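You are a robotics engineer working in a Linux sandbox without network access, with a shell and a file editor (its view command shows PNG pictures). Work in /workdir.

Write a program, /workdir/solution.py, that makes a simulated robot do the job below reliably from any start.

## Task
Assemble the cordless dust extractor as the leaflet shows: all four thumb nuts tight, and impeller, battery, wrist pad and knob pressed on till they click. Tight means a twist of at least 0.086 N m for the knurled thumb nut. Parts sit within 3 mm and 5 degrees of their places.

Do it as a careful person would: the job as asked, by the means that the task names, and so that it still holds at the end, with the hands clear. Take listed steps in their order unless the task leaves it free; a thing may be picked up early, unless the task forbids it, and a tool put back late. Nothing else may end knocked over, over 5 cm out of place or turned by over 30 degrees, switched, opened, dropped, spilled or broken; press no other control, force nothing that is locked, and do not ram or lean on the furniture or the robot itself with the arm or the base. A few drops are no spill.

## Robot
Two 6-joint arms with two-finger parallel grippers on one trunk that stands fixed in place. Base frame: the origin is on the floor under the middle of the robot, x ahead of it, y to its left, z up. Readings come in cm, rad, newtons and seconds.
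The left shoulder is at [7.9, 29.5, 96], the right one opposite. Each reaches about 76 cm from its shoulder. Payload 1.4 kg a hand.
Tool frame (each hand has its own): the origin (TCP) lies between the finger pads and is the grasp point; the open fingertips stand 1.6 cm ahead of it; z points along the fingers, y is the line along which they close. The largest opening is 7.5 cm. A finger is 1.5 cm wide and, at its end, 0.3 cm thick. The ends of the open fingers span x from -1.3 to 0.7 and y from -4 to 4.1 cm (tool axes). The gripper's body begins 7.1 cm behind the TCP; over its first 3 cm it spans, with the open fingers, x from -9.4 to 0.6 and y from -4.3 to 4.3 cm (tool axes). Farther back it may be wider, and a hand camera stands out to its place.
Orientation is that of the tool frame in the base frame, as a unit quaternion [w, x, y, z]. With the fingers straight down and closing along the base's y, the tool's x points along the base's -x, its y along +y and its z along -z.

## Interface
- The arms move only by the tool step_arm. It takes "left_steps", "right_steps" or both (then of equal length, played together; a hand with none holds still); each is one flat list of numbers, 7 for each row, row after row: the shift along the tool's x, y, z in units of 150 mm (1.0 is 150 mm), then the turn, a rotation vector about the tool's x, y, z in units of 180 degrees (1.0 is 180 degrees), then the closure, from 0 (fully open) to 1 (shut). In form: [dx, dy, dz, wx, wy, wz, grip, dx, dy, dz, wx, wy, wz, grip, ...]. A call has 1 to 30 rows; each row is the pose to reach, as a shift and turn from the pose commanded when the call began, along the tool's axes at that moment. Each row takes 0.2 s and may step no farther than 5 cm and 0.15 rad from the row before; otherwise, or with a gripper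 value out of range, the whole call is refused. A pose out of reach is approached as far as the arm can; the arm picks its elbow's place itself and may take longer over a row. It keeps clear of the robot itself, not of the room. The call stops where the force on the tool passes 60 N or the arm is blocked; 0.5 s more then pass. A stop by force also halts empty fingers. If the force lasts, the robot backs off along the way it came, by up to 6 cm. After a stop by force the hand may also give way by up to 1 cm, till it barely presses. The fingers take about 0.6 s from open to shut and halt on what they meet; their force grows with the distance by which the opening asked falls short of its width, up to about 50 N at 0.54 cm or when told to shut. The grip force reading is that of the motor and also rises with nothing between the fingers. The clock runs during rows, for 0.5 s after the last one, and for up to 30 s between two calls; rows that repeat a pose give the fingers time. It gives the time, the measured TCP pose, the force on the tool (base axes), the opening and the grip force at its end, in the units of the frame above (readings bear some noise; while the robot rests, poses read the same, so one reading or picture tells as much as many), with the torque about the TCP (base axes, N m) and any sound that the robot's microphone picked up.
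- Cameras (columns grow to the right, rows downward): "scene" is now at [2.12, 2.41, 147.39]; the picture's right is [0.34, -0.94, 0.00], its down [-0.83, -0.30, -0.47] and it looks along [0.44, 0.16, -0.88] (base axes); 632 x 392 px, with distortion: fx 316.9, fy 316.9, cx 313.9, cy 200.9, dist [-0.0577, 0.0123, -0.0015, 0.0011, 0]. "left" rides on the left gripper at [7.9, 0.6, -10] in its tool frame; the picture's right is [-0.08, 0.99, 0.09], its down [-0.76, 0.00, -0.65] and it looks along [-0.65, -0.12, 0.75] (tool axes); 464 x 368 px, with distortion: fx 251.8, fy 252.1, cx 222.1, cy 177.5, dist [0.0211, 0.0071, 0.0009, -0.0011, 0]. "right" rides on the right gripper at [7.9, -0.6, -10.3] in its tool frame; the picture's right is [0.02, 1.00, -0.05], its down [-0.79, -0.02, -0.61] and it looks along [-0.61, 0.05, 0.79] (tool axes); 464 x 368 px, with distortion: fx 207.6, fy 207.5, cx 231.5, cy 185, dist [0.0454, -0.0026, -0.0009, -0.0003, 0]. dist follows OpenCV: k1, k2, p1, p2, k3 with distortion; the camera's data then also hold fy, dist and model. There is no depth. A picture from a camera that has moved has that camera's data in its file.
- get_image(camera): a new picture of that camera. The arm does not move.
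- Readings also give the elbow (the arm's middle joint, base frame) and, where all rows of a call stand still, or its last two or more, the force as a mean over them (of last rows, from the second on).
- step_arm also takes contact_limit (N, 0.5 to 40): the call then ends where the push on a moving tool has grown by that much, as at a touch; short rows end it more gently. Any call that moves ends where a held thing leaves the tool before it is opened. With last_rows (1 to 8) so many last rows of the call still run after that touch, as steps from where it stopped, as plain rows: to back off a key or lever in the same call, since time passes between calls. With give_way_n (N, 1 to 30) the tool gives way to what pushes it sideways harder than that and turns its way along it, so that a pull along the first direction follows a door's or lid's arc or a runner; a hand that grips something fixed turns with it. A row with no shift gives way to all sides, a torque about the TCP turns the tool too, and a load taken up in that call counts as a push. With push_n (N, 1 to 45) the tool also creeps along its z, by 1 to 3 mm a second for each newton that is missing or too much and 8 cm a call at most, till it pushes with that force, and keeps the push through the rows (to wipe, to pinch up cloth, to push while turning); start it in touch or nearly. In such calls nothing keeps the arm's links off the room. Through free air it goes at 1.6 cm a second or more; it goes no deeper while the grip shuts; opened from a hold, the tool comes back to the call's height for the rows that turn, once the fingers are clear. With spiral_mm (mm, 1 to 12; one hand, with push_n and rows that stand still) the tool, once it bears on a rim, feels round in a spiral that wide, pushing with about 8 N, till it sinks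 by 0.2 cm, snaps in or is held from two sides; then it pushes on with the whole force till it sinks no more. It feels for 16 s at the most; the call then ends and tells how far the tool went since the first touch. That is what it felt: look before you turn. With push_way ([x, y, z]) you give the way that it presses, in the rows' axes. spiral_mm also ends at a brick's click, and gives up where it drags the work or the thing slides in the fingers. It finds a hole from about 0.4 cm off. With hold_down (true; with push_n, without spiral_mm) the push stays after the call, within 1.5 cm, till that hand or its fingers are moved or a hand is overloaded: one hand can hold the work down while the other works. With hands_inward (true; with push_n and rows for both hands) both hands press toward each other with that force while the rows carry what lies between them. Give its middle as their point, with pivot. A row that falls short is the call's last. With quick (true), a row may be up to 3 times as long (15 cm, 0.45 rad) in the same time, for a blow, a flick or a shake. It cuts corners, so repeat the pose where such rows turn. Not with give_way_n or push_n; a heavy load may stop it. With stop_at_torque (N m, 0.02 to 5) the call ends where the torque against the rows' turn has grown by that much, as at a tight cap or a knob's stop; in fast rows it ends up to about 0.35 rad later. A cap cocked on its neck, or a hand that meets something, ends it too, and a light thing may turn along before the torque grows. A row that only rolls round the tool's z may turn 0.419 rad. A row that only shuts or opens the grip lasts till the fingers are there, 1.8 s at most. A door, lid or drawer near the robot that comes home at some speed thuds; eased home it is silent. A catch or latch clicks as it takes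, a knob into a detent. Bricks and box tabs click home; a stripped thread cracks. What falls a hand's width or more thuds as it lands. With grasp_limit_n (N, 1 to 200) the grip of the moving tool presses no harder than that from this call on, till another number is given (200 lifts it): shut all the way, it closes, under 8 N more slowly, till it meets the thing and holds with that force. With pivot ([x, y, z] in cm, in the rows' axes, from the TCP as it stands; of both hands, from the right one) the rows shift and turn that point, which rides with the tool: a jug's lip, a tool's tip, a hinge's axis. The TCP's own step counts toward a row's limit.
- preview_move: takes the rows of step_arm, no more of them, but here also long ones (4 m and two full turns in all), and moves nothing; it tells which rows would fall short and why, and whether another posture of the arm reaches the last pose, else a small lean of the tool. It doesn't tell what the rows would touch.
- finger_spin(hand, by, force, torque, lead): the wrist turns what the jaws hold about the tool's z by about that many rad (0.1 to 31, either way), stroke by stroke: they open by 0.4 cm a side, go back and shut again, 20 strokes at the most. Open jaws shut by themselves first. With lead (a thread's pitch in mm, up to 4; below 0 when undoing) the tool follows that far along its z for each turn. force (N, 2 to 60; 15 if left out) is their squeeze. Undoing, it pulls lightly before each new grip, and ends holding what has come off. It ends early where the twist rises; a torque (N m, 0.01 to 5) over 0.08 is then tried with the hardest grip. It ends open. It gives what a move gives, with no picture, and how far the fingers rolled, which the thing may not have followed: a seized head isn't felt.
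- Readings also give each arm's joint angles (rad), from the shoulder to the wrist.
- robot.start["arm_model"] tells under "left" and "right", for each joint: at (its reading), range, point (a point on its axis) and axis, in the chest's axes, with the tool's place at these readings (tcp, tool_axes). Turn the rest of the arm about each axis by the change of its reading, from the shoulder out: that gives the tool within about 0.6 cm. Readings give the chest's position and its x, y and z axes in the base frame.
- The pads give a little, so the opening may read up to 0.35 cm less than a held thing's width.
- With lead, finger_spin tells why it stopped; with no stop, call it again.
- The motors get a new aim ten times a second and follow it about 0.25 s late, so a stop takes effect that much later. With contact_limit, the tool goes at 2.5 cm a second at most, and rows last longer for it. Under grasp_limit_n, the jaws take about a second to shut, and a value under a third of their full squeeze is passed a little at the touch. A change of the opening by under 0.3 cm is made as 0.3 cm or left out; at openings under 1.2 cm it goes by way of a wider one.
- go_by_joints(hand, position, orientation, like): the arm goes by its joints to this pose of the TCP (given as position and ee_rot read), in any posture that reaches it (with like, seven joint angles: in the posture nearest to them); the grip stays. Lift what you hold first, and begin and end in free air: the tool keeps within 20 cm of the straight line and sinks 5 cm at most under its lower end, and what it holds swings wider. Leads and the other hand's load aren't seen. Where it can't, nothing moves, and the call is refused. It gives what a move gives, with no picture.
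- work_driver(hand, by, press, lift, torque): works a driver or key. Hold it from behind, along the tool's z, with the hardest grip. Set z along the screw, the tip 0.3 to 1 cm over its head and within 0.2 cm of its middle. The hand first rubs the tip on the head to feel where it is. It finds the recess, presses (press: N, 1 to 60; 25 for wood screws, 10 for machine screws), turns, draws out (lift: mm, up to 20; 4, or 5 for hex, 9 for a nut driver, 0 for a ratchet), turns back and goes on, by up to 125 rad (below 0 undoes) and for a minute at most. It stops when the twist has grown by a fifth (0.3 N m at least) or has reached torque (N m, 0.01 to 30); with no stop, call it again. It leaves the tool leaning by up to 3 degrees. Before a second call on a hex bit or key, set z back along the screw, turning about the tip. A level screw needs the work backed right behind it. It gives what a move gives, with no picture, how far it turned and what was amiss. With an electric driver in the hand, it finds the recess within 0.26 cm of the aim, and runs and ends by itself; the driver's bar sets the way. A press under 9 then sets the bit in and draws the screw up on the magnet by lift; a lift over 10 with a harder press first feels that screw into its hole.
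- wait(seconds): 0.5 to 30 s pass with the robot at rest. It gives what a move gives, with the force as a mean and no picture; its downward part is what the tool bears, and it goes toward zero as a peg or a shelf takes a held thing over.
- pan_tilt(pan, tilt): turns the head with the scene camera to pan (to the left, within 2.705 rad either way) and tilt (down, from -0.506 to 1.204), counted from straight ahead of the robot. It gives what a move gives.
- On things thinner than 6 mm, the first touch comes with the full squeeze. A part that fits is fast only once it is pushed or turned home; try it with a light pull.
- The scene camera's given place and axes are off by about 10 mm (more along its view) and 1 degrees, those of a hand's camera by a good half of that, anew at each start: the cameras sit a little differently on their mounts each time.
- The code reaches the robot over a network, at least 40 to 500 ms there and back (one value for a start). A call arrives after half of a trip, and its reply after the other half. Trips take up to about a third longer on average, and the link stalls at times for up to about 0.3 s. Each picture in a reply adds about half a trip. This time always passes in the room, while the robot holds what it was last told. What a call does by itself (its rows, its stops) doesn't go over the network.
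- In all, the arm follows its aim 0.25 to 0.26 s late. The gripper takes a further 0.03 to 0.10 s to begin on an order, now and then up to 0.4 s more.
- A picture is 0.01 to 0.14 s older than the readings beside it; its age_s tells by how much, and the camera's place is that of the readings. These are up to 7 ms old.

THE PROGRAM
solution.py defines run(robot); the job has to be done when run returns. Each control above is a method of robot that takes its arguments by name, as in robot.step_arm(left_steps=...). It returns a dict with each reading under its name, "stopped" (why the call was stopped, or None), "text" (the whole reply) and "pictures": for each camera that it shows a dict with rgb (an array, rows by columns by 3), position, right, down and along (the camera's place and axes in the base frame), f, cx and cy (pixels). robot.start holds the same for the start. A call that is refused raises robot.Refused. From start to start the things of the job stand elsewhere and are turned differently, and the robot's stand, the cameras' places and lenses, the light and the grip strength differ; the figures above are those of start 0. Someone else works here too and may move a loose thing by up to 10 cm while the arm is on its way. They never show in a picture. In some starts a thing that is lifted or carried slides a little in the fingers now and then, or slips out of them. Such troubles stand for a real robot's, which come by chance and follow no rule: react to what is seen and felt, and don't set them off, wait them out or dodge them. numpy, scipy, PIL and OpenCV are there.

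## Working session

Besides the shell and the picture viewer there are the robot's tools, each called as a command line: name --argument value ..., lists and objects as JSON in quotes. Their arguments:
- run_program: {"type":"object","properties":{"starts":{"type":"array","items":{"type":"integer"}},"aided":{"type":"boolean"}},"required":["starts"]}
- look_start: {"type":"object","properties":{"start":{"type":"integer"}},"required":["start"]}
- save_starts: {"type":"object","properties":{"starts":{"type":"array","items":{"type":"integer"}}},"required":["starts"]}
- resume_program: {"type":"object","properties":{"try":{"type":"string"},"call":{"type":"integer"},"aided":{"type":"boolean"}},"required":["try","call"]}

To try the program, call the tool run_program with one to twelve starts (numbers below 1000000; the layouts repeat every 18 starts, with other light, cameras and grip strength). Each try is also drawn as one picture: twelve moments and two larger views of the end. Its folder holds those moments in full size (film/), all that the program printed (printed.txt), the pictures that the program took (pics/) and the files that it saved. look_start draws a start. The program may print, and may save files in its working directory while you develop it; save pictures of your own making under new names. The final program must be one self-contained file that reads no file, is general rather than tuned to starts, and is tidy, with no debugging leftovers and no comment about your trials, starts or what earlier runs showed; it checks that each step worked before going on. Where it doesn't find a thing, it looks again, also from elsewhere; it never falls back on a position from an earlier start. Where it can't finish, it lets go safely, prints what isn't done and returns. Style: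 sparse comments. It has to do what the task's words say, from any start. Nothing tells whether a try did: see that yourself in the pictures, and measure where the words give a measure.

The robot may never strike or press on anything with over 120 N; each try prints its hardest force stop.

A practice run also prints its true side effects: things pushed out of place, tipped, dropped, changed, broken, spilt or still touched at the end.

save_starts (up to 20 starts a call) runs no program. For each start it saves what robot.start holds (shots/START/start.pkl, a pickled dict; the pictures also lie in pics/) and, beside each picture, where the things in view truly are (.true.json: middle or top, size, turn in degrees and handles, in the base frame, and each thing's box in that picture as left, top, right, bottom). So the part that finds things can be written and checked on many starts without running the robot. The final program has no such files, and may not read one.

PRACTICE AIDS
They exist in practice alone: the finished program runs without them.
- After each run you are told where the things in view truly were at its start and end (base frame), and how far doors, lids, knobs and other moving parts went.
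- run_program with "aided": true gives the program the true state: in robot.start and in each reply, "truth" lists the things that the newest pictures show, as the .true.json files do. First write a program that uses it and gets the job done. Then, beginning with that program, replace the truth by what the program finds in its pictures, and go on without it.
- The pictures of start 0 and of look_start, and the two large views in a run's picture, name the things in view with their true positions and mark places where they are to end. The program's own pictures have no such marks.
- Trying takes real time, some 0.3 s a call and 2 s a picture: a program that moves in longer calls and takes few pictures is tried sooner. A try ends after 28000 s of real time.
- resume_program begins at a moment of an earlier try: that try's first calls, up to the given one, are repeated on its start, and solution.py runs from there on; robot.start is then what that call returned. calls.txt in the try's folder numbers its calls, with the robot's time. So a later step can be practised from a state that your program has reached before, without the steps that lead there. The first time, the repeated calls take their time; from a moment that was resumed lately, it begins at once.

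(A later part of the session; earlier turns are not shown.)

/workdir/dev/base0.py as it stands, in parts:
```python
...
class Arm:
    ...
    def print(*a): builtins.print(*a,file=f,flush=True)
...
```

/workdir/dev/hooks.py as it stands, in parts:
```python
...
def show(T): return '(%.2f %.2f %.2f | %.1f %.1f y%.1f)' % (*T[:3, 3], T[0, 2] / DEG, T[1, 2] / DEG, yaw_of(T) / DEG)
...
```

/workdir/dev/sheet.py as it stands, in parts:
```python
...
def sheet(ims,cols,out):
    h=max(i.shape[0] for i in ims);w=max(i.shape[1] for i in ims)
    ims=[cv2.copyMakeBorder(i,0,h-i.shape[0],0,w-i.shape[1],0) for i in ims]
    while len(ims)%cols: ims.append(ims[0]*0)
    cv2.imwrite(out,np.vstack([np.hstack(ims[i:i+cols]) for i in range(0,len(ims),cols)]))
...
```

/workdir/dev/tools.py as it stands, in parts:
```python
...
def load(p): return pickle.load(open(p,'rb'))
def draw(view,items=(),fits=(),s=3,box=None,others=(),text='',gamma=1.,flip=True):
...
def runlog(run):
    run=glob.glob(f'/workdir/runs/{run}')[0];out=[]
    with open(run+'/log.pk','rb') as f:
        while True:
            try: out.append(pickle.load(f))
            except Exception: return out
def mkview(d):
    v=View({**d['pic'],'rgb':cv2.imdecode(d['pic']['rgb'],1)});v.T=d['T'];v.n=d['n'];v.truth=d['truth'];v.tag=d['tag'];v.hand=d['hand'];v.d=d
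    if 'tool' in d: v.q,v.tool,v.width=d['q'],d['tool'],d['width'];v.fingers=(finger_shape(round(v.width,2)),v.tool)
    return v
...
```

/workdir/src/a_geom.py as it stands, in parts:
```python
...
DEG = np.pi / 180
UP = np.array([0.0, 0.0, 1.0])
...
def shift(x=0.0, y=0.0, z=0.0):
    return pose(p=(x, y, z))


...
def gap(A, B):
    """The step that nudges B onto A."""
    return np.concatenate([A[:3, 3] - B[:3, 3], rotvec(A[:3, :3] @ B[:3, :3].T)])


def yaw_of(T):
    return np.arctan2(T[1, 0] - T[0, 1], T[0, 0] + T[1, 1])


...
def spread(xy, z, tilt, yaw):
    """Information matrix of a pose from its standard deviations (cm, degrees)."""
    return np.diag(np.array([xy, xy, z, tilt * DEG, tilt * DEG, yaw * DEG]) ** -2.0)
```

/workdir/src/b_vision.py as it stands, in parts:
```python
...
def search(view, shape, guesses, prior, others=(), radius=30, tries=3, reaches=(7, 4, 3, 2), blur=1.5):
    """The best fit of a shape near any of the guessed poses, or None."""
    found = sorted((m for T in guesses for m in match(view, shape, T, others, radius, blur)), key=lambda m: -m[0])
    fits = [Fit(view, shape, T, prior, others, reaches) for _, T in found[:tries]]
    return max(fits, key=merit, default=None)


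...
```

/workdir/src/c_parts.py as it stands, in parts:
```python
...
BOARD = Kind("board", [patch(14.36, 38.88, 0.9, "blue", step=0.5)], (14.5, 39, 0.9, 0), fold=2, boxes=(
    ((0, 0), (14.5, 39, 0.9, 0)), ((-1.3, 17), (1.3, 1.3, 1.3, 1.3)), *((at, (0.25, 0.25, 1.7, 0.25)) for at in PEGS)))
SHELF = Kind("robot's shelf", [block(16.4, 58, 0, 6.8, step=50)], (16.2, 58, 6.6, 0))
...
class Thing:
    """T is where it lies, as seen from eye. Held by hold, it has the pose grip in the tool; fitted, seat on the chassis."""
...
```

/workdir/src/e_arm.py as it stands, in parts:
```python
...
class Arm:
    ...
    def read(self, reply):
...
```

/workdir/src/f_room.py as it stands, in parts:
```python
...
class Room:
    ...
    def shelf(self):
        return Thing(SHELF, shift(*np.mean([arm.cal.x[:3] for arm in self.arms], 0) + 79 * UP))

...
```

```bash
cd /workdir; W=130 dev/lg 033_start76 376 510 'PICK|line_up|loose|TROUBLE|plan|dipped|gripped'; echo; W=130 dev/lg 033_start76 680 790 'PICK|line_up|loose|TROUBLE|plan|dipped|gripped|small'; dev/track 033_start76 damper 200 800 0.15 75
```

```text
 376.8 plan inf 1.82
 376.8 PICK damper left (20.19 14.72 73.63 | 0 0 y-0.0) pitch 20.01 3.0
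 409.3 loose 53 damper (0.99, 71, '[0.1 0.3 0.2 | 0 0 -0.0]')
 409.3 line_up [26.7 -13.5 0 | -3.9 -7.9 -0.6] height 2.34 elbow 2.54
 422.9 loose 54 damper (0.77, 50, '[0.1 -1.2 -0.1 | 0 0 0.0]')
 422.9 line_up [2.5 -2.3 0 | -0.1 -0.3 -0.2] height 0.48 elbow 2.55
 433.1 loose 55 damper (0.81, 50, '[-0.1 -0.2 0 | 0 0 -0.0]')
 433.1 line_up [2.6 -2.1 0 | -0.1 -0.3 -0.1] height 0.48 elbow 2.55
 443.4 loose 56 damper (0.77, 48, '[0.3 -0.2 0.1 | 0 0 -0.0]')
 443.4 line_up [3.0 -2.1 0 | -0.1 -0.3 -0.0] height 0.51 elbow 2.55
 453.8 loose 57 damper (0.77, 47, '[-0.1 0.1 0 | 0 0 0.0]')
 453.8 line_up [2.9 -2.0 0 | -0.1 -0.3 0.0] height 0.51 elbow 2.55
 464.1 loose 58 damper (0.82, 50, '[0.1 0 0 | 0 0 0.0]')
 464.1 line_up [2.9 -1.9 0 | -0.1 -0.2 0.0] height 0.5 elbow 2.56
 474.4 loose 59 damper (0.82, 50, '[0 0.1 0 | 0 0 -0.0]')
 474.4 line_up [2.9 -1.8 0 | -0.1 -0.2 0.0] height 0.5 elbow 2.56
 484.6 loose 60 damper (0.82, 49, '[0 0 0.0 | 0 0 -0.0]')
 484.6 line_up [2.8 -1.8 0 | -0.1 -0.2 0.0] height 0.5 elbow 2.56
 494.9 loose 61 damper (0.8, 48, '[0 0 0.0 | 0 0 0.0]')
 494.9 line_up [2.8 -1.8 0 | -0.1 -0.2 0.0] height 0.5 elbow 2.56
 505.3 TROUBLE the hand does not come to rest over its aim

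 685.5 loose 74 damper (0.81, 52, '[0.9 -0.2 0.2 | 0 0 0.0]')
 685.5 line_up [1.4 -0.9 0 | -0.1 -0.3 -0.1] height 0.48 elbow 2.55
 695.8 loose 75 damper (0.78, 50, '[0.0 0.1 0 | 0 0 0.0]')
 695.8 line_up [1.4 -0.9 0 | -0.1 -0.3 -0.1] height 0.48 elbow 2.55
 706.1 loose 76 damper (0.78, 49, '[0 0 0 | 0 0 0.0]')
 706.1 line_up [1.4 -0.8 0 | -0.1 -0.3 -0.1] height 0.48 elbow 2.55
 716.4 loose 77 damper (0.81, 51, '[0 0 0 | 0 0 0.0]')
 716.4 line_up [1.4 -0.8 0 | -0.1 -0.3 -0.1] height 0.48 elbow 2.55
 718.3 dipped [2.3 -1.7 4.1 | -0.5 -0.4 0.1]
 720.4 gripped 0 2.4 [0.6 -1.0 1.0 | -0.3 -0.1 0.0]
 720.4 TROUBLE the fingers missed the damper
 737.9 small damper 0.51 0.91 (20.36 14.11 73.63 | 0 0 y0.0) True
 737.9 plan inf 1.82
 737.9 PICK damper left (20.36 14.11 73.63 | 0 0 y0.0) pitch 25.0 3.0
 768.0 loose 81 damper (0.97, 64, '[-0.7 0.3 -0.1 | 0 0 0.0]')
 768.0 line_up [19.8 -11.0 0 | -3.7 -6.0 -0.1] height 2.41 elbow 2.23
 770.0 loose 82 damper (1.0, 65, '[0.5 -0.1 0.2 | 0 0 -0.0]')
 770.0 line_up [1.2 -0.5 0 | 0.1 -0.3 0.3] height 0.5 elbow 2.23
 778.6 loose 83 damper (1.0, 65, '[0.1 0 0.0 | 0 0 0.0]')
 778.6 line_up [1.2 -0.5 0 | 0.1 -0.3 0.3] height 0.51 elbow 2.23
 780.5 dipped [3.0 -2.5 4.7 | -0.7 -0.4 -0.3]
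 782.6 gripped 0.1 0 [-1.0 -0.6 1.0 | -0.2 0.4 0.1]
 782.6 TROUBLE the fingers missed the damper
258 40 pick damper [19.7, 13.4, 73.9] y 140.0 t 0
338 46 pick damper [32.8, -4.3, 74.8] y -1.0 t 0
728 78 pick damper [19.9, 12.9, 73.9] y 135.0 t 0
```

```bash
cd /workdir; cat dev/tools.py | head -40; cat dev/multi; sed -n 125,215p src/c_parts.py; W=150 dev/lg 033_start76 737 783 'trim|travel|!!'
```

```text
import glob,pickle,json,sys,os,time
for f in sorted(glob.glob('/workdir/src/[a-y]_*.py')): exec(compile(open(f).read(),f,'exec'))
exec(open('/workdir/dev/sheet.py').read())
np.set_printoptions(suppress=True,linewidth=200,precision=3)
def load(p): return pickle.load(open(p,'rb'))
def draw(view,items=(),fits=(),s=3,box=None,others=(),text='',gamma=1.,flip=True):
    H,W=view.rgb.shape[:2]
    x0,y0,x1,y1=box if box is not None else (0,0,W,H)
    M=np.array([[s,0,-s*x0+(s-1)/2],[0,s,-s*y0+(s-1)/2]],float)
    im=cv2.warpAffine(view.rgb[:,:,::-1],M,(int((x1-x0)*s),int((y1-y0)*s)),flags=cv2.INTER_CUBIC)
    im=(255*(np.clip(im,0,255)/255)**gamma).astype(np.uint8)
    def dot(p,c):
        q=(M@np.r_[p,1])*16
        if abs(q).max()<1e6: cv2.circle(im,(int(q[0]),int(q[1])),14,c,-1,cv2.LINE_AA,4)
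    for k,(shape,T) in enumerate(items):
        p,n,_=outline(view,shape,T,others)
        for a in view.project(apply(T,p)): dot(a,[(0,255,255),(255,0,255),(255,255,0)][k%3])
    for f in fits:
        if not hasattr(f,'points'): continue
        for a,m,t in zip(view.project(apply(f.T,f.points)),f.miss,f.trust): dot(a,(0,255,0) if abs(m)<.9 and t>.2 else (0,0,255))
    if flip: im=im[::-1,::-1].copy()
    cv2.putText(im,text,(3,14),0,.5,(0,0,0),3,cv2.LINE_AA);cv2.putText(im,text,(3,14),0,.5,(0,255,255),1,cv2.LINE_AA)
    return im
def around(view,P,r):
    c=view.project(P).round().astype(int); return (c[0]-r,c[1]-r,c[0]+r,c[1]+r)
def rectify(view,T,z,hx,hy,s=40,grid=True,gamma=1.):
    xs=np.arange(-hx,hx,1/s);ys=-np.arange(-hy,hy,1/s)
    X,Y=np.meshgrid(xs,ys);im=view.sample(view.project(apply(T,np.dstack([X,Y,X*0+z]))))
    im=(255*(np.clip(im[:,:,::-1],0,255)/255)**gamma).astype(np.uint8).copy()
    if grid:
        for x in range(-int(hx),int(hx)+1):
            for y in range(-int(hy),int(hy)+1): cv2.circle(im,(int(round((x+hx)*s)),int(round((hy-y)*s))),2 if x%5==0 and y%5==0 else 1,(0,0,255),-1)
    return im
def tpose(t): return pose(rot_z(t['yaw']*DEG),[*t['centre'][:2],t['foot_top_z'][0]])
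def true_things(s):
    seen={}
    for f in glob.glob(f'/workdir/shots/{s}/pics/*.true.json'):
        for t in json.load(open(f))['things']: seen[(t['name'],tuple(t['centre']))]=t
    return list(seen.values())
def true_of(s,name): return [t for t in true_things(s) if name in t['name']]
#!/usr/bin/env python3
# multi RUN start:n,n start:n [size=] [r=] [cols=]
import sys; A=sys.argv[1:]; exec(open('/workdir/dev/tools.py').read())
o=dict(size=330,r=0,cols=4); ims=[]
for a in A[1:]:
    if '=' in a: o[a.split('=')[0]]=int(a.split('=')[1])
for a in A[1:]:
    if ':' not in a: continue
    s,ns=a.split(':'); L=runlog(f'{A[0]}_*start{s}')
    for n in map(int,ns.split(',')):
        v=[mkview(d) for d in L if d['kind']=='view' and d['n']==n][0]; F=[type('F',(),d) for d in L if d['kind']=='fit' and d['n']==n]; r=o['r']
        if r: ims.append(draw(v,fits=F,s=o['size']/2/r,box=around(v,apply(v.tool,(0,0,2)),r),text=f'{s}:{n} {v.tag}',gamma=.75))
        else: ims.append(draw(v,fits=F,s=o['size']/v.size[0],text=f'{s}:{n} {v.tag}',gamma=.75,flip=hasattr(v,'tool')))
sheet(ims,o['cols'],'/workdir/v/a.png')
    fold: int = 24
    floor: float = 0.0
    squeeze: float = 30.0
    give: float = 0.35
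    boxes: tuple = ()
    count: int = 1

    @property
    def small(self):
        return self.size[0] < 2

    @property
    def headroom(self):
        return self.size[2] - self.floor + 1.5

    def turns(self):
        return np.array([spin(2 * np.pi * k / self.fold) for k in range(self.fold)])


def round_holds(width):
    awkward = (0, 0, 0.35), (-0.4, 0, 0.35), (0, 0, 0.5), (-0.3, 0.2, 0.2), (-0.2, 0.4, 0.05), (0, 0.55, 0.01), (0, 0.7, 0.01)
    makeshifts = (Hold(width, x, 0.3 * lean, slack=0.7, cost=6 * lift + 9 * abs(lean), lift=lift, lean=lean)
                  for x, slant, lift in awkward for lean in {slant, -slant})
    return Hold(width), Hold(width, slack=0.7, cost=1), Hold(width, -0.4, slack=0.8, cost=2), *makeshifts


def hub_holds(width):
    return tuple(Hold(width, yaw=k * 15 * DEG) for k in range(6))


CHASSIS = Kind("chassis", chassis_shape(), (6.7, 9.2, 6, 0.8), fold=1, boxes=(
    ((0, 0), (6.7, 9.2, DECK, 0.8)), (FAN, (5.45, 5.45, PLATE, 0)), (SHAFT, (0.4, 0.4, SHAFT_TOP, 0.4)),
    *(((BAY[0] + x, BAY[1]), (0.15, 2.2, 2.5, 0)) for x in (-3.65, 3.65)), *((at, (0.2, 0.2, STUD_TOP, 0.2)) for at in STUDS)))
STUD = Kind("stud", [], (0.2, 0.2, STUD_TOP, 0.2), (Hold(0.4, slack=2),), floor=3.8, squeeze=25)
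SPOT = Kind("spot", [], (0, 0, 1, 0), tuple(Hold(0, slack=0.3, cost=3 * abs(lean), lean=lean) for lean in np.arange(-3, 4) * 0.28))
DAMPER = Kind("damper", [turned([(0.63, 0), (0.7, 0.07), (0.7, 0.93), (0.63, 1)], "orange"), spot(0.23, 0.93, "dark", n=32)],
              (0.7, 0.7, 1, 0.7), round_holds(1.4), squeeze=13, give=0.8, count=4)
NUT = Kind("thumb nut", nut_shape(), (0.88, 0.88, 1.3, 0.88), round_holds(1.75), squeeze=20, count=4)
KNOB = Kind("knob", [turned([(1.09, 0), (1.08, 1.36), (0.96, 1.48)], "dark"), spot(0.76, 1.48, "light", n=32)],
            (1.1, 1.1, 1.5, 1.1), round_holds(2.15))
FRAME = Kind("fan frame", frame_shape(), (4, 4, 2.5, 0.5), hub_holds(2.36), 4, floor=0.45, squeeze=40)
IMPELLER = Kind("impeller", impeller_shape(), (3.6, 3.6, 3.2, 3.6), (Hold(2.0),), floor=2.1, squeeze=45,
                boxes=(((0, 0), (3.6, 3.6, 1.7, 3.6)), ((0, 0), (1.3, 1.3, 3.2, 1.3))))
BATTERY = Kind("battery", battery_shape(), (3.45, 1.85, 1.9, 0.5),
               (Hold(3.7), Hold(3.7, slack=0.7, cost=1), Hold(6.85, yaw=np.pi / 2, slack=0.65, cost=2)), 2, floor=0.6)
PAD = Kind("wrist pad", pad_shape(), (4.15, 2.55, 3.5, 0.4), (Hold(5.1), Hold(5.1, slack=0.7, cost=1)), 2, floor=0.9)
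HOOD = Kind("hood", hood_shape(), (5.8, 5.8, 8.4, 0.5),
            tuple(Hold(0.3, x, y) for x in (0, -2.5) for y in (5.65, -5.65)), 4, floor=6.7, squeeze=45,
            boxes=tuple((at, (*half, 8.4, 0)) for half, at in four_sides(5.65, 5.8, 0.15)))
FILTER = Kind("filter", filter_shape(), (5.4, 5.4, 2.2, 0.3),
              (Hold(0.8, yaw=np.pi / 2), Hold(4.0, slack=1, cost=2),
               *(Hold(0.8, yaw=np.pi / 2, slack=1.1, cost=12 * abs(lean), lift=-0.1, lean=lean) for lean in (-0.35, -0.2, 0.2, 0.35))),
              2, floor=1.1, boxes=(((0, 0), (5.4, 5.4, 0.9, 0.3)), ((0, 0), (0.4, 2, 2.2, 0))))
GRILLE = Kind("grille", grille_shape(), (5.8, 5.8, 2.1, 0.5), hub_holds(2.3), 4, floor=0.9,
              boxes=(((0, 0), (5.8, 5.8, 0.75, 0.5)), ((0, 0), (1.2, 1.2, 2.1, 1.2))))
PEGS = [(-3.3, -17.5), *((-9.8, 12.8 + 4.57 * k) for k in range(4)), *((-9.4, -12.65 - 5.03 * k) for k in range(4))]
BOARD = Kind("board", [patch(14.36, 38.88, 0.9, "blue", step=0.5)], (14.5, 39, 0.9, 0), fold=2, boxes=(
    ((0, 0), (14.5, 39, 0.9, 0)), ((-1.3, 17), (1.3, 1.3, 1.3, 1.3)), *((at, (0.25, 0.25, 1.7, 0.25)) for at in PEGS)))
SHELF = Kind("robot's shelf", [block(16.4, 58, 0, 6.8, step=50)], (16.2, 58, 6.6, 0))


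@dataclasses.dataclass(eq=False)
class Thing:
    """T is where it lies, as seen from eye. Held by hold, it has the pose grip in the tool; fitted, seat on the chassis."""
    kind: Kind
    T: np.ndarray
    eye: np.ndarray = None
    hold: Hold = None
    grip: np.ndarray = None
    seat: np.ndarray = None
    tries: int = 0
    turned: float = 0.0
    drag: float = 0.15

    @property
    def body(self):
        return self.kind.shape, self.T

    @property
    def middle(self):
        return apply(self.T, [0, 0, self.kind.size[2] / 2])

    @property
    def lying(self):
        return self.kind.small and 0.3 < tilt_of(self.T) < 2.8

    def fills(self, width):
        return max(self.hold.width - self.hold.give - self.kind.give, 0.08) < width < self.hold.width + 0.3


 737.9 travel left (20.83 14.23 78.25 | -23.4 -6.3 y15.1) short 0 ends 4.09 2.07
 770.0 trim [0.6 -0.4 0 | 0.1 -0.3 0.3] [ 0.01 25.43 0. -1.41 1.17 6.54]
 770.0 trim [1.2 -0.5 0 | 0.1 -0.3 0.3] [-0.27 24.4 0. -2.78 1.94 6.54]
 771.9 trim [1.2 -0.5 0 | 0.1 -0.3 0.3] [-0.27 24.53 0. -2.77 1.94 6.54]
 773.6 trim [1.2 -0.5 0 | 0.1 -0.3 0.3] [-0.27 24.59 0. -2.83 1.94 6.54]
 775.2 trim [1.2 -0.5 0 | 0.1 -0.3 0.3] [-0.27 24.59 0. -2.85 1.94 6.54]
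 776.9 trim [1.2 -0.5 0 | 0.1 -0.3 0.3] [-0.27 24.59 0. -2.85 1.94 6.54]
 778.6 trim [1.2 -0.5 0 | 0.1 -0.3 0.3] [-0.27 24.59 0. -2.85 1.94 6.54]
```

```bash
cd /workdir; dev/multi 033 76:77,78,81,83 size=460 cols=2 && echo ok
```

```text
ok
```

View /workdir/v/a.png

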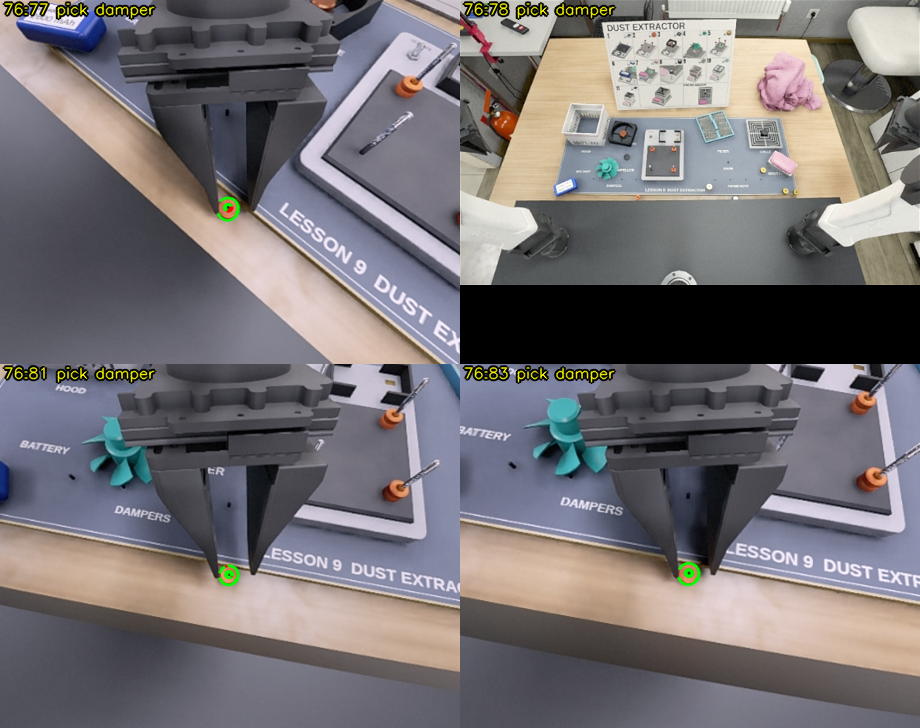

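```bash
cd /workdir; cat > /tmp/a.py <<'E'
exec(open('/workdir/dev/tools.py').read())
L=runlog('033_start76')
for d in L:
    if d['kind']=='reply' and 760<d['clock']<783:
        r=d['r']; print('%.1f'%d['clock'],'aim-motor',((d['aim']-d['motor'])*1e3).round(0),'F',r['left_wrist_force'],'pos',r['left_position'],d['tool'][:3,3])
for d in L:
    if d['kind']=='view' and d['n']==83: print(d['x'][:3], d['q']); T=d['tool']; print(T)
print([d['r']['text'] for d in L if d['kind']=='reply' and 780<d['clock']<781][0][:900])
E
python3 /tmp/a.py
```

```text
768.0 aim-motor [  3.  17.  10. -17.  12.   8.] F [0.9, 0.1, 1.4] pos [19.99, 12.13, 77.63] [20.89 14.09 78.13]
770.0 aim-motor [ -6.  17.  13. -27. -15.  -8.] F [0.9, -0.7, 3.8] pos [20.32, 12.17, 75.73] [21.16 14.03 76.26]
771.9 aim-motor [ -1.   2.   0. -33.  -2.  -0.] F [1.6, 0.0, 1.7] pos [20.34, 12.13, 75.77] [21.17 14.02 76.27]
773.6 aim-motor [  1.   0.   0. -35.  -0.  -0.] F [-1.4, 0.8, 1.7] pos [20.35, 12.15, 75.77] [21.17 14.02 76.27]
775.2 aim-motor [  0.  -0.  -0. -35.  -0.   0.] F [-1.2, 0.9, 2.5] pos [20.35, 12.16, 75.77] [21.17 14.02 76.27]
776.9 aim-motor [  0.   0.   0. -35.   0.   0.] F [-0.2, -0.4, 2.0] pos [20.35, 12.16, 75.77] [21.17 14.02 76.27]
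778.6 aim-motor [  0.   0.   0. -35.   0.   0.] F [-1.0, -0.4, 2.3] pos [20.35, 12.16, 75.77] [21.17 14.02 76.27]
780.5 aim-motor [-1. 35.  7. -7.  4.  0.] F [0.1, 1.1, 8.0] pos [20.23, 12.1, 75.72] [21.12 14.01 76.22]
782.6 aim-motor [ 1.  2.  1. -5.  7. -0.] F [-1.3, 0.7, 1.5] pos [20.17, 12.05, 75.85] [21.02 13.95 76.32]
[1.74 0.83 0.25] [0.53 0.59 2.23 0.57 1.24 0.73]
[[-0.88 -0.25 -0.39 21.17]
 [-0.22  0.97 -0.12 14.02]
 [ 0.41 -0.02 -0.91 76.27]
 [ 0.    0.    0.    1.  ]]
clock: 780.5
left_position: [20.23, 12.1, 75.72]
left_ee_rot: [-0.201, -0.118, 0.971, -0.056]
left_wrist_force: [0.1, 1.1, 8.0]
left_wrist_torque: [-0.03, -0.16, 0.03]
left_grip_width: 2.11
left_grasp_force: 0.0
left_joint angles: [0.532, 0.604, 0.0, 2.225, 0.574, 1.239, 0.731]
left_elbow: [20.6, 21.4, 117.71]
right_position: [25.03, -48.79, 97.91]
right_ee_rot: [0.024, 0.28, 0.959, -0.02]
right_wrist_force: [0.4, -0.2, -1.7]
right_wrist_torque: [-0.09, 0.0, -0.05]
right_grip_width: 1.63
right_grasp_force: 0.2
right_joint angles: [-0.742, 0.089, 0.0, 1.728, 1.264, 1.585, -0.175]
right_elbow: [9.19, -32.89, 122.3]
left joints allow a turn about the tool's z of: [2.094, -1.222]
chest position: [-0.01, 0.01, 96.01]
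chest axes: [[1.0, 0.0, 0.0], [0.0, 1.0, 0.0], [0.0, 0.0, 1.0]]
head pan, tilt: [0.0, 1.101]
```

```bash
cd /workdir; sed -n 40,80p dev/tools.py; W=130 dev/lg 033_start76 215 300 'PICK|line_up|loose|TROUBLE|plan|dipped|gripped|small|board'; cat > /tmp/a.py <<'E'
exec(open('/workdir/dev/tools.py').read())
L=runlog('033_start76'); cp=load('/workdir/runs/033_start76/cp_s03.pkl'); B=cp['board']; print(B[:3,3],yaw_of(B)/DEG)
ims=[]
for d in L:
    if d['kind']=='view' and d['n'] in (37,39,53,77,81,83):
        v=mkview(d); shelf=Thing(SHELF,shift(*d['x'][:3]+79*UP))
        f=search(v,BOARD.shape,[B],spread(.5,.02,.05,.3),[v.fingers,shelf.body],20)
        print(d['n'],f.share,f.count,gap(f.T,B)*10)
        ims.append(draw(v,[(BOARD.shape,B)],[f],s=.9,others=[v.fingers]))
sheet(ims,3,'/workdir/v/a.png')
E
python3 /tmp/a.py
```

```text
def true_of(s,name): return [t for t in true_things(s) if name in t['name']]
from scipy.spatial import cKDTree
def tune(make,P,free,obs,prior,iters=4,reaches=(3,2),bias=True,verbose=True):
    """obs: list of [view,T,others]; make(P)->shape"""
    P=dict(P)
    for it in range(iters):
        S=make(P);Sk=[make({**P,k:P[k]+.02}) for k in free];n=len(free)+1
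        H=np.zeros((n,n));g=np.zeros(n);ss=[]
        for o in obs:
            v,T,oth=o[:3];f=Fit(v,S,T,prior,oth,reaches,mean=o[3] if len(o)>3 else None)
            if f.count<10: continue
            o[1]=T=f.T;at=v.project(apply(T,f.points));nn=f.normal;W=apply(T,f.points)
            sl=(((v.project(W+1e-3*np.eye(3)[:,None])-at)*nn).sum(2)/1e-3).T;J=np.c_[sl,np.cross(W-T[:3,3],sl)]
            w=f.trust/(1+(f.miss/(.35*reaches[-1]))**2)**2;D=[]
            for s in Sk:
                p2,n2,_=outline(v,s,T,oth);a2=v.project(apply(T,p2))
                d,i=cKDTree(np.c_[a2,n2*12]).query(np.c_[at,nn*12]);D.append(((a2[i]-at)*nn).sum(1));w=w*(d<3.5)*(abs(D[-1])<.8)*((nn*n2[i]).sum(1)>.999)
            D=np.array([x/.02 for x in D]+[np.ones(len(at))]).T
            A=J.T@(J*w[:,None])+prior*.3;B=J.T@(D*w[:,None]);C=D.T@(D*w[:,None])
            H+=C-B.T@np.linalg.solve(A,B);g+=D.T@(w*f.miss)-B.T@np.linalg.solve(A,J.T@(w*f.miss));ss.append((np.median(abs(f.miss)),f.share))
        H+=np.eye(n)*20;H[-1,-1]+=0 if bias else 1e9
        d=np.linalg.solve(H+np.diag(np.diag(H))*1e-4,g);d[:-1]=np.clip(d[:-1],-.2,.2)
        for k,x in zip(free,d): P[k]+=x
        if verbose: print(it,np.mean(ss,0),'bias',d[-1].round(3),{k:round(float(P[k]),3) for k in free} if it==iters-1 else np.abs(d[:-1]).max().round(3))
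    return P
def calset(run):
    L=load(f'/workdir/runs/{run}/log.pkl');out=[]
    for i in range(len(L)):
        if L[i][0] in('cal','finger'):
            h,qc,r=L[i-1][1];side=1 if h=='left' else -1
            out.append(dict(tag=L[i][0],h=h,side=side,qc=qc,q=read_joints(h,side,r),w=r[h+'_grip_width'],pic=L[i][1]['pictures'][h]))
    return out
def oldcal(s,h):
    a=load('/workdir/dev/cals.pkl')[s,h];c=Calibration(a[0],a[1]);c.x=a[2];c.cov=a[3];return c
exec(open('/workdir/dev/hooks.py').read())
def runlog(run):
    run=glob.glob(f'/workdir/runs/{run}')[0];out=[]
    with open(run+'/log.pk','rb') as f:
        while True:
            try: out.append(pickle.load(f))
            except Exception: return out
 215.9 plan inf 1.81
 215.9 PICK damper left (19.91 15.33 73.63 | 0 0.0 y0.1) pitch 20.04 3.0
 242.9 loose 38 damper (0.91, 51, '[0.5 0.4 0.2 | 0 0 -0.0]')
 242.9 line_up [29.6 -12.4 0 | -3.7 -8.2 -0.2] height 2.39 elbow 2.56
 246.5 loose 39 damper (0.93, 52, '[0.7 -1.0 0.1 | 0 0 0.0]')
 246.5 line_up [0.1 -0.9 0 | 0 0.0 0.2] height 0.45 elbow 2.56
 248.5 dipped [3.7 -0.8 4.1 | -0.5 -1.1 -0.2]
 250.5 gripped 0 23.0 [-0.4 -1.4 1.4 | -0.5 0.2 0.1]
 250.5 TROUBLE the fingers missed the damper
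 258.2 board 0.8 [0.1 -0.2 -0.3 | 0 0 -0.0]
 268.2 small damper 0.57 0.95 (20.19 14.72 73.63 | 0 0 y-0.0) True
 268.2 small damper 0.16 0.66 (31.84 26.12 76.96 | 0.8 -57.3 y-89.2) True
 268.2 plan inf 1.81
 268.2 PICK damper left (19.59 19.98 73.63 | 0 0.0 y0.1) pitch 25.0 3.0
[35.59  2.6  73.63] -0.18006884569532022
37 0.8067226890756303 96 [-1.37 -7.59 -0.68 -0.   -0.    0.01]
39 1.0 8 [ 0.36 -1.55  0.66  0.   -0.   -0.  ]
53 1.0 9 [ 0.32  4.6   0.01  0.   -0.   -0.  ]
77 0.9 9 [ 0.71 29.34  1.    0.    0.   -0.01]
81 1.0 71 [-0.27  1.54  0.06 -0.    0.    0.  ]
83 0.9838709677419355 61 [ 0.49 -4.24 -0.   -0.    0.    0.02]
```

```bash
cd /workdir; sed -n 80,110p dev/tools.py; cat dev/dry.py | cut -c1-220 | head -60
```

```text
            except Exception: return out
def mkview(d):
    v=View({**d['pic'],'rgb':cv2.imdecode(d['pic']['rgb'],1)});v.T=d['T'];v.n=d['n'];v.truth=d['truth'];v.tag=d['tag'];v.hand=d['hand'];v.d=d
    if 'tool' in d: v.q,v.tool,v.width=d['q'],d['tool'],d['width'];v.fingers=(finger_shape(round(v.width,2)),v.tool)
    return v
def views(run,tag=None,ns=None): return [mkview(d) for d in runlog(run) if d['kind']=='view' and (tag is None or d['tag']==tag) and (ns is None or d['n'] in ns)]
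def film(run,ns,out='v/a.png',cols=3,r=None,size=480,gamma=.75,at=(0,0,1.4)):
    L=runlog(run);ims=[]
    for n in ns:
        v=[mkview(d) for d in L if d['kind']=='view' and d['n']==n][0]
        F=[type('F',(),d) for d in L if d['kind']=='fit' and d['n']==n]
        if r and hasattr(v,'tool'): ims.append(draw(v,fits=F,s=size/2/r,box=around(v,apply(v.tool,at),r),text=f'{n} {v.tag}',gamma=gamma))
        else: ims.append(draw(v,fits=F,s=size/v.size[0],text=f'{n} {v.tag}',gamma=gamma,flip=hasattr(v,'tool')))
    sheet(ims,cols,'/workdir/'+out)
class Fake:
    Refused=Exception
    def __init__(s,n=0): s.start=load(f'/workdir/shots/{n}/start.pkl')
def say(*a): print(*[round(float(x),2) if isinstance(x,(float,np.floating)) else x for x in a])
def keep(*a,**k): pass

NAMES={'chassis':CHASSIS,'damper':DAMPER,'thumb nut':NUT,'knob':KNOB,'fan frame':FRAME,'impeller':IMPELLER,'battery':BATTERY,'wrist pad':PAD,'hood':HOOD,'filter':FILTER,'grille':GRILLE}
def surveyed(run,cls=None):
    H=restore(Fake(),cls or Eyes,run+'/cp_cal'); V=[v for v in views(run) if v.tag in ('','cal','survey')]; seen={}
    for v in V:
        if v.hand!='scene': H.arms[v.hand=='right'].place(v)
        for t in v.truth or []:
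            if not any(n==t['name'] and norm(np.subtract(c,t['centre']))<1 for n,c in seen): seen[t['name'],tuple(t['centre'])]=t
    W=H.chassis.T@inv(tpose(truth_of('chassis',list(seen.values()))[0]))
    return H,V,[(k,apply(W,t['centre']),t['tilt'],t) for t in seen.values() for n,k in NAMES.items() if n in t['name']]
def middle_of(k,T): return Thing(k,T).middle
exec(open('/workdir/dev/tools.py').read())
OUT=[]
def say(*a):
    if a[0]=='PICK': OUT.append('%s%d%s'%(a[2][0].upper(),round(a[5]),'*'*int(a[6])+'^'*(sys._getframe(1).f_locals['hold'].lift>0))); CUR[0]=sys._getframe(1).f_locals['hold']
    elif a[0]=='DRAG': OUT[-1]='drag(%.0f y%.0f)'%(float(a[3][1:6]),float(a[3].split('y')[1][:-1]))
    elif a[0]=='PECK' and sys._getframe(1).f_locals['arm'].q[2]<.8: OUT.append('e%.2f'%sys._getframe(1).f_locals['arm'].q[2])
    elif a[0]=='  dipped' and sys._getframe(1).f_locals['arm'].q[2]<.7: OUT.append('pe%.2f'%sys._getframe(1).f_locals['arm'].q[2])
    elif a[0]=='plan' and 7<a[1]<1e9: OUT.append('s%.0f'%a[1])
    elif a[0]=='SET DOWN': OUT.append('>down')
    elif a[0]=='STAND UP': OUT.append('standup(%.0f)'%a[1])
    elif a[0]=='RAKE': OUT.append('rake%s'%(a[1:],))
    elif a[0]=='TIGHTEN': OUT.append('t%s%d:%.1f'%(a[1][0].upper(),a[2],a[3]))
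    elif a[0]=='TROUBLE': OUT.append('!!'+str(a[1]))
    elif a[0]=='travel' and a[4]>.8: OUT.append('short%.1f'%a[4])
def follow(s,path,opening=None,extra=0):
    s.q=s.motor=s.aim=np.array(path[-1]); s.twist=.4 if NOW[0] and NOW[0].turned>41 else .06; s.reply={s.hand+'_grasp_force':0,s.hand+'_wrist_force':0}
    if opening is not None: s.width=s.opening=opening
def grip(s,opening,squeeze=200): s.opening=opening; s.width=opening or CUR[0].width
def dip(s,goal,point,force=0):
    q=s.q.copy(); q[1]-=s.height(goal,point)/s.jacobian(point)[2,1]; follow(s,[q]); s.sounds.append('snap')
Arm.follow=follow; Arm.grip=grip; Arm.dip=dip; Arm.play=Arm.ease=lambda *a,**k:None
def trim(s,goal,point,tol): d=s.landing(goal,point)[1]; d[1]=0; follow(s,[s.q+d])
Arm.trim=trim
CUR=[None]; NOW=[None]
class Dry(Job):
    def look(s,arm): return type('V',(),dict(tool=arm.tool))
    def sight_base(s,*a,**k): pass
    sight_small=sight_large=sight_held=take_stock=peek=sight_base
    def sits(s,*a): return True
    def tighten(s,nut): NOW[0]=nut; CUR[0]=NUT.holds[0]; Job.tighten(s,nut); NOW[0]=None
    def lose(s,t,p):
        tilt=round(tilt_of(t.T)/(np.pi/2))*np.pi/2; t.T=shift(*t.middle[:2],s.level)@tipped(t.kind,tilt,np.arctan2(t.T[1,2],t.T[0,2]))
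def world(n,rng):
    H=Dry(Fake(n)); B,tr=load('/workdir/dev/layouts.pkl')[n]; H.board=Thing(BOARD,B)
    for t in tr:
        for nm,k in NAMES.items():
            if nm in t['name']:
                T=tpose(t)
                if k.small and t['tilt']>15: T=shift(*T[:2,3],tpose(truth_of('chassis',tr)[0])[2,3]-.9)@tipped(k,t['tilt']*DEG,yaw_of(B)+np.pi)
                H.things.append(Thing(k,T))
    H.chassis=[t for t in H.things if t.kind is CHASSIS][0]; H.chassis.seat=np.eye(4); H.board.T[2,3]=H.chassis.T[2,3]-.9
    for t in H.things:
        if not t.kind.small and t is not H.chassis and t.T[2,3]<H.level-.3: t.T=resting(t.kind,t.T,t.T[:3,3]+50*UP,H.board.T,.1)[-1]
    for nm,T in load('/workdir/dev/extras.pkl').get(n,[]):
        if nm=='knob' and not H.loose(KNOB): H.things.append(Thing(KNOB,H.board.T@T))
    for a in H.arms: follow(a,[a.cal.joints(H.rest(a.side))])
    return H
if __name__=='__main__':
  for n in map(int,sys.argv[1:]):
    H=world(n%18,np.random.default_rng(n)); DEV['patience']=0; line=[]; t0=time.time()
    for st in STEPS:
        OUT.clear(); CUR[0]=st.kind
        if not H.loose(st.kind): line.append(st.kind.name[-4:]+' -'); continue
        H.missing=lambda k:False
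        try: H.do(st)
        except Trouble as e:
            for a in H.arms:
                if a.held: a.held.grip=None; a.held=None
            t=H.loose(st.kind)[0]; t.seat=st.seat; t.T=H.chassis.T@st.seat
        line.append(" ".join(OUT))
```

```bash
cd /workdir; echo 81; W=170 dev/lg 033_start81 299 392 'PICK|PECK|CONFIRM|TROUBLE|!!'; W=150 dev/lg 033_start81 441 600 'PICK|PECK|CONFIRM|TROUBLE|!!|TIGHTEN|TWIST|stroke|GAUGE|started|stock ch'; W=170 dev/lg 033_start81 769 860 'PICK|PECK|CONFIRM|TROUBLE|!!|TIGHTEN|TWIST|stroke|GAUGE|started|blind|held|gripped'
```

```text
81
 299.9 CONFIRM 51 damper (0.77, 41, 0.04, 0.0) TRUE(1.0 0 0 y-41 t0)
 299.9 CONFIRM 52 damper (0.76, 39, 0.05, 0.0) TRUE(0.3 1.3 0 y118 t0)
 299.9 CONFIRM 53 damper (1.0, 40, 0.07, 0.0) TRUE(0.3 0.9 0 y-27 t0)
 299.9 CONFIRM 54 damper (0.74, 46, 0.06, 0.0) TRUE(1.0 0.3 0 y155 t0)
 299.9 CONFIRM 55 damper (0.77, 41, 0.03, 0.0) TRUE(1.0 0 0 y-41 t0)
 299.9 PICK fan frame left (47.88 17.98 74.24 | -0.3 0 y81.1) pitch 20.23 0.0
 333.1 PECK 0 height 1.41 [-1.1 -0.7 14.1 | -0.2 0.3 -0.1] TRUE(0.2 0.1 13.7 y-180 t0)
 335.1 !! left stopped in row 6 (left hand): the force on the tool passed its limit at 60 N (the readings are from after the stop); the commanded pose is now the measured
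 335.1 TROUBLE stopped in row 6 (left hand): the force on the tool passed its limit at 60 N (the readings are from after the stop); the commanded pose is now the measured
 355.4 PICK fan frame left (47.17 14.01 74.21 | 1.2 -0.3 y85.8) pitch 13.99 0.0
 385.3 PECK 0 height 1.93 [0.1 -0.1 19.3 | 0 0.0 -0.0] TRUE(-0.2 -0.9 18.7 y-180 t0)
 390.5 CONFIRM 68 fan frame (0.69, 229, 0.04, 0.2) TRUE(-0.3 0.1 -0.3 y-180 t0)
 390.5 PICK impeller left (36.93 13.37 74.26 | -0.1 0 y9.2) pitch 15.04 0.0
 441.8 CONFIRM 76 impeller (0.89, 112, 0.02, 0.8) TRUE(-0.2 -0.9 -1.3 y-116 t0)
 441.8 PICK nut right (31.12 -18.91 74.26 | 0 0 y-0.1) pitch 15.0 0.0
 472.0 GAUGE [-2.3 -2.8 -0.5 | 0 -0.1 0.1] [-1.9 -3.3 0 | 0 -0.1 0.1] TRUE(-1.2 -3.5 -1.3 y161 t0) [ 0.68 -0.68 -0.26]
 483.4 PECK 0 height 0.09 [0.1 0.2 0.9 | -0.2 -0.3 0.0] TRUE(0.5 -0.4 0 y161 t0)
 488.2 started 1.92 0.06
 490.9 CONFIRM 86 nut (0.92, 102, 0.09, 0.0) TRUE(0.5 -0.4 -1.0 y52 t0)
 490.9 TIGHTEN right 15.0 2.4
 516.5 TWIST 0.42 [0.09, 0.09, 0.07, 0.07, 0.13] TRUE(0.4 0.6 -1.0 y9 t0)
 523.9 stroke 0.81 0.06 1.73 [-1.4 0.4 1.2 | -0.2 0.4 0.5]
 537.4 stroke 1.19 0.06 1.73 [-0.9 0.2 0.9 | -0.1 0.1 0.8]
 545.7 TROUBLE the fingers missed a nut
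 555.2 stock chassis 0.26 249 [1.2 -0.7 0 | 0 0 -0.7]
 555.2 TIGHTEN left 10.0 2.4
 572.8 stroke 1.57 0.06 1.7 [0.8 -1.0 1.2 | -0.2 -0.3 0.2]
 586.7 stroke 1.95 0.05 1.67 [0.3 -0.6 -1.5 | -0.1 -0.2 -0.0]
 769.6 PICK nut right (24.10 -34.93 74.26 | 0 0 y-0.0) pitch 25.01 0.0
 794.5 gripped 1.7 19.0 [-2.1 -0.1 0 | -0.1 0.5 -0.0]
 801.8 held 102 nut 0.97 88 [0.4 0 -0.2 | 0 0 0.0]
 804.5 held 103 nut 0.97 88 [0.0 0 0 | 0 0 0.0]
 807.3 held 104 nut 0.98 89 [0.1 0 -0.1 | 0 0 0.0]
 810.1 held 105 nut 0.86 78 [-0.2 0 0.1 | 0 0 0.0]
 810.1 GAUGE [-3.5 -1.5 -0.2 | -0.2 -0.2 0.3] [-3.5 -1.8 0 | -0.2 -0.2 0.3] TRUE(-2.7 -1.9 -1.3 y127 t1) [ 0.23 -0.88 -0.42]
 812.5 held 106 nut 0.88 80 [0.1 0 0 | 0 0.0 -0.0]
 818.0 held 107 nut 0.84 71 [-2.7 0.1 1.2 | 0 0 -0.0]
 822.2 held 108 nut 0.81 67 [-0.1 -0.1 0 | 0 0 -0.0]
 834.0 held 109 nut 0.89 76 [0.2 0 -0.1 | 0 0 -0.0]
 838.3 blind [1.2 -1.2 -0.5 | 0 -0.1 0.2]
 838.3 held 110 nut 0.8 68 [-0.2 -0.1 0.1 | 0 0 -0.0]
 838.3 PECK 0 height 0.09 [1.0 -0.7 0.9 | 0.1 -0.1 0.3] TRUE(1.9 -3.8 1.0 y100 t1)
 843.0 started 1.32 0.06
 845.3 CONFIRM 112 nut (0.32, 37, 0.64, 0.0) TRUE(-14.0 -15.6 -22.0 y-147 t147)
 852.7 CONFIRM 113 nut (0.37, 41, 1.01, 0.0) TRUE(-14.0 -15.6 -22.0 y-147 t147)
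 852.7 CONFIRM 114 nut (0.38, 42, 1.1, 0.0) TRUE(-14.0 -15.6 -22.0 y-147 t147)
 852.7 TROUBLE the nut does not sit in its place
```

```bash
cd /workdir; echo 85; W=170 dev/lg 033_start85 1370 1490 'PICK|PECK|CONFIRM|TROUBLE|!!|TIGHTEN|TWIST|stroke|GAUGE|started|gripped'; echo 82;  W=150 dev/lg 033_start82 1120 1215 'PICK|PECK|CONFIRM|TROUBLE|!!|TIGHTEN|TWIST|stroke|GAUGE|started|stock ch|base'; echo 72; W=250 dev/lg 033_start72 1020 1085 'TROUBLE|!!|TIGHTEN|TWIST|stroke'
```

```text
85
1398.5 gripped 1.71 17.0 [-0.2 -0.1 0 | -0.1 0.1 -0.0]
1410.5 GAUGE [-2.7 1.8 -1.0 | 0 -0.1 0.1] [-3.5 1.1 0 | 0 -0.1 0.1] TRUE(-1.1 3.7 -1.3 y-114 t180) [-0.7 -0.69 -0.17]
1416.9 PECK 0 height 0.23 [0.9 -0.2 2.3 | -0.1 -0.8 -0.4] TRUE(2.8 2.4 1.0 y-115 t179)
1426.6 PECK 1 height 0.22 [-0.4 -0.1 2.2 | -0.2 -0.2 0.5] TRUE(1.8 2.5 1.0 y-114 t179)
1434.7 PECK 2 height 0.22 [1.0 1.1 2.2 | 0.2 -0.3 -0.3] TRUE(2.8 3.4 1.0 y-115 t180)
1442.7 PECK 3 height 0.22 [-1.9 -2.1 2.2 | -0.1 0.1 -0.3] TRUE(0.4 -0.1 0 y-93 t180)
1460.5 PECK 4 height 0.36 [1.2 1.4 3.6 | 0.1 -0.4 -0.2] TRUE(4.8 3.5 0 y-95 t169)
1473.5 PECK 5 height -0.1 [2.9 2.1 -1.0 | 0.4 -0.6 0.3] TRUE(8.0 5.2 -6.0 y-93 t159)
1478.4 started 1.68 0.09
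1480.9 CONFIRM 170 nut (0.3, 35, 0.63, 0.0) TRUE(9.0 -43.2 -48.0 y-175 t90)
1487.5 CONFIRM 171 nut (0.37, 41, 1.28, 0.0) TRUE(9.0 -43.2 -48.0 y-175 t90)
1487.5 CONFIRM 172 nut (0.29, 33, 0.92, 0.0) TRUE(9.0 -43.2 -48.0 y-175 t90)
1487.5 TROUBLE the nut does not sit in its place
82
1122.6 stroke 1.25 0.09 1.73 [-0.5 3.1 -2.0 | 0.6 0.8 0.7]
1134.6 stroke 1.5 0.06 1.77 [0.3 2.8 -5.2 | 0.7 0.2 0.8]
1147.2 stroke 1.76 0.1 1.68 [0.0 3.6 -1.1 | 0.4 0.5 0.4]
1152.7 base 136 0.61 198 [0.5 0.3 0.9 | -0.2 0.2 0.4]
1156.4 TROUBLE the fingers missed a nut
1167.2 stock chassis 0.91 806 [0.2 0.8 -0.1 | 0 -0.3 0.6]
1167.2 TIGHTEN left 30.0 1.7
1174.8 base 138 0.73 193 [-0.7 1.0 0.9 | -0.2 0.1 -0.1]
1180.5 TROUBLE the fingers missed a nut
1191.4 stock chassis 0.89 794 [1.1 -0.3 -0.1 | 0 -0.3 0.6]
1191.4 TIGHTEN left 25.0 1.1
1199.3 base 140 0.85 231 [-0.3 0.3 0 | -0.2 0.2 0.2]
1207.0 stroke 1.93 0.1 1.68 [0 7.1 -4.3 | 1.0 0.6 1.4]
72
1032.4 stroke 6.31 0.24 1.71 [-4.0 0.6 -4.6 | -0.6 1.4 1.5]
1045.7 !! right stopped in row 18 (right hand): the held thing left the tool; the commanded pose is now the measured one {}
1045.7 TROUBLE stopped in row 18 (right hand): the held thing left the tool; the commanded pose is now the measured one
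1055.5 TIGHTEN left 25.0 2.0
1070.3 stroke 6.63 0.18 1.68 [0.5 -0.7 -3.0 | -0.4 0.3 0.5]
1083.5 TWIST 6.65 [0.38, 0.38] TRUE(-0.1 0.6 -4.0 y-168 t0)
```

```bash
cd /workdir; cat > dev/rp <<'E'
#!/usr/bin/env python3
# rp RUN FROM TO : replies
import sys; A=sys.argv[1:]; exec(open('/workdir/dev/tools.py').read())
for d in runlog(A[0]):
    if d['kind']=='reply' and float(A[1])<=d['clock']<=float(A[2]):
        r=d['r'];h=d['hand']; print('%.1f'%d['clock'],'a-m',*((d['aim']-d['motor'])*1e3).round(0).astype(int),'F',*np.round(r[h+'_wrist_force']).astype(int),'w',r[h+'_grip_width'],r[h+'_grasp_force'],show(d['tool']),r.get('heard',''))
E
chmod +x dev/rp; dev/rp 033_start81 531 546; echo; dev/rp 033_start82 1140 1181; W=100 dev/lg 033_start82 546 2160 'TIGHTEN|STEP'
```

```text
532.3 a-m -2 1 0 -7 1 2 F -3 -3 0 w 1.73 13.3 (39.94 3.85 81.91 | -5.9 13.5 y113.3) 
537.4 a-m 5 37 -10 16 14 24 F -4 -6 2 w 1.73 13.0 (39.33 4.33 81.84 | 13.6 -5.8 y-23.3) 
538.6 a-m 2 -1 0 -1 2 -7 F 1 0 -1 w 3.21 0.1 (39.32 4.33 81.80 | 13.6 -5.8 y-23.6) 
543.7 a-m -7 25 -19 15 -12 -18 F -6 -5 0 w 3.21 0.1 (39.74 3.81 81.67 | -6.4 13.5 y116.7) 
545.7 a-m -2 1 0 0 0 4 F 0 1 0 w 0.0 0.1 (39.76 3.83 81.72 | -6.3 13.5 y115.9) 

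1140.3 a-m 7 34 -28 23 19 19 F -9 8 0 w 3.17 0.1 (55.75 1.84 82.06 | 27.1 8.6 y18.1) 
1143.1 a-m 2 -6 19 -15 0 -3 F -3 2 0 w 1.68 12.3 (55.77 1.82 82.21 | 27.0 8.7 y18.3) 
1147.2 a-m 0 42 -7 24 -20 -13 F -7 4 2 w 1.68 12.9 (56.30 2.90 81.91 | 7.5 -27.2 y-75.5) 
1148.6 a-m 0 -1 -10 -2 2 1 F 4 -2 0 w 3.17 0.0 (56.07 2.98 81.62 | 7.0 -27.1 y-77.3) 
1152.7 a-m 9 30 -22 22 16 23 F -6 5 1 w 3.17 0.0 (55.93 1.92 81.97 | 27.3 8.8 y18.5) 
1156.4 a-m 2 -3 -11 0 0 -7 F 6 -5 1 w 2.17 9.8 (55.70 2.06 81.48 | 26.8 9.1 y20.4) 
1157.8 a-m 0 1 -3 2 0 0 F 2 -2 1 w 2.15 10.2 (55.64 2.10 81.38 | 26.6 9.2 y20.9) 
1159.3 a-m 0 0 0 0 2 0 F 3 -2 0 w 2.95 0.1 (55.64 2.10 81.38 | 26.6 9.2 y20.9) 
1161.0 a-m -5 17 -6 17 -2 -1 F -6 3 0 w 2.95 0.1 (55.62 1.97 86.43 | 26.6 9.2 y21.1) 
1167.2 a-m -11 -19 14 14 -15 -14 F 4 1 1 w 2.95 0.1 (25.90 47.76 98.00 | 4.9 3.6 y37.8) 
1169.5 a-m -2 -1 1 -5 0 0 F -1 -1 -1 w 2.95 0.1 (25.83 47.69 98.01 | 4.8 3.4 y37.4) 
1174.8 a-m 8 31 -23 -10 16 15 F -8 6 0 w 3.25 0.1 (55.98 1.86 84.15 | 27.6 8.3 y16.1) 
1178.2 a-m -7 17 12 -10 -8 -12 F 1 -1 2 w 3.25 0.1 (55.79 2.07 81.43 | 26.9 8.4 y17.9) 
1180.5 a-m -2 1 -1 -3 -4 2 F 0 0 2 w 2.17 9.4 (55.74 2.11 81.41 | 26.8 8.4 y18.4) 
 546.3 STEP 6 nut real 903
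 689.8 TIGHTEN left 15.0 2.4
 967.1 STEP 7 nut real 2125
1047.4 TIGHTEN left 30.0 1.6
1167.2 TIGHTEN left 30.0 1.7
1191.4 TIGHTEN left 25.0 1.1
1364.8 STEP 8 nut real 3367
1430.8 TIGHTEN left 25.0 1.8
1749.8 STEP 9 nut real 4580
1883.9 TIGHTEN left 15.0 2.4
2159.7 STEP 10 battery real 5823
```

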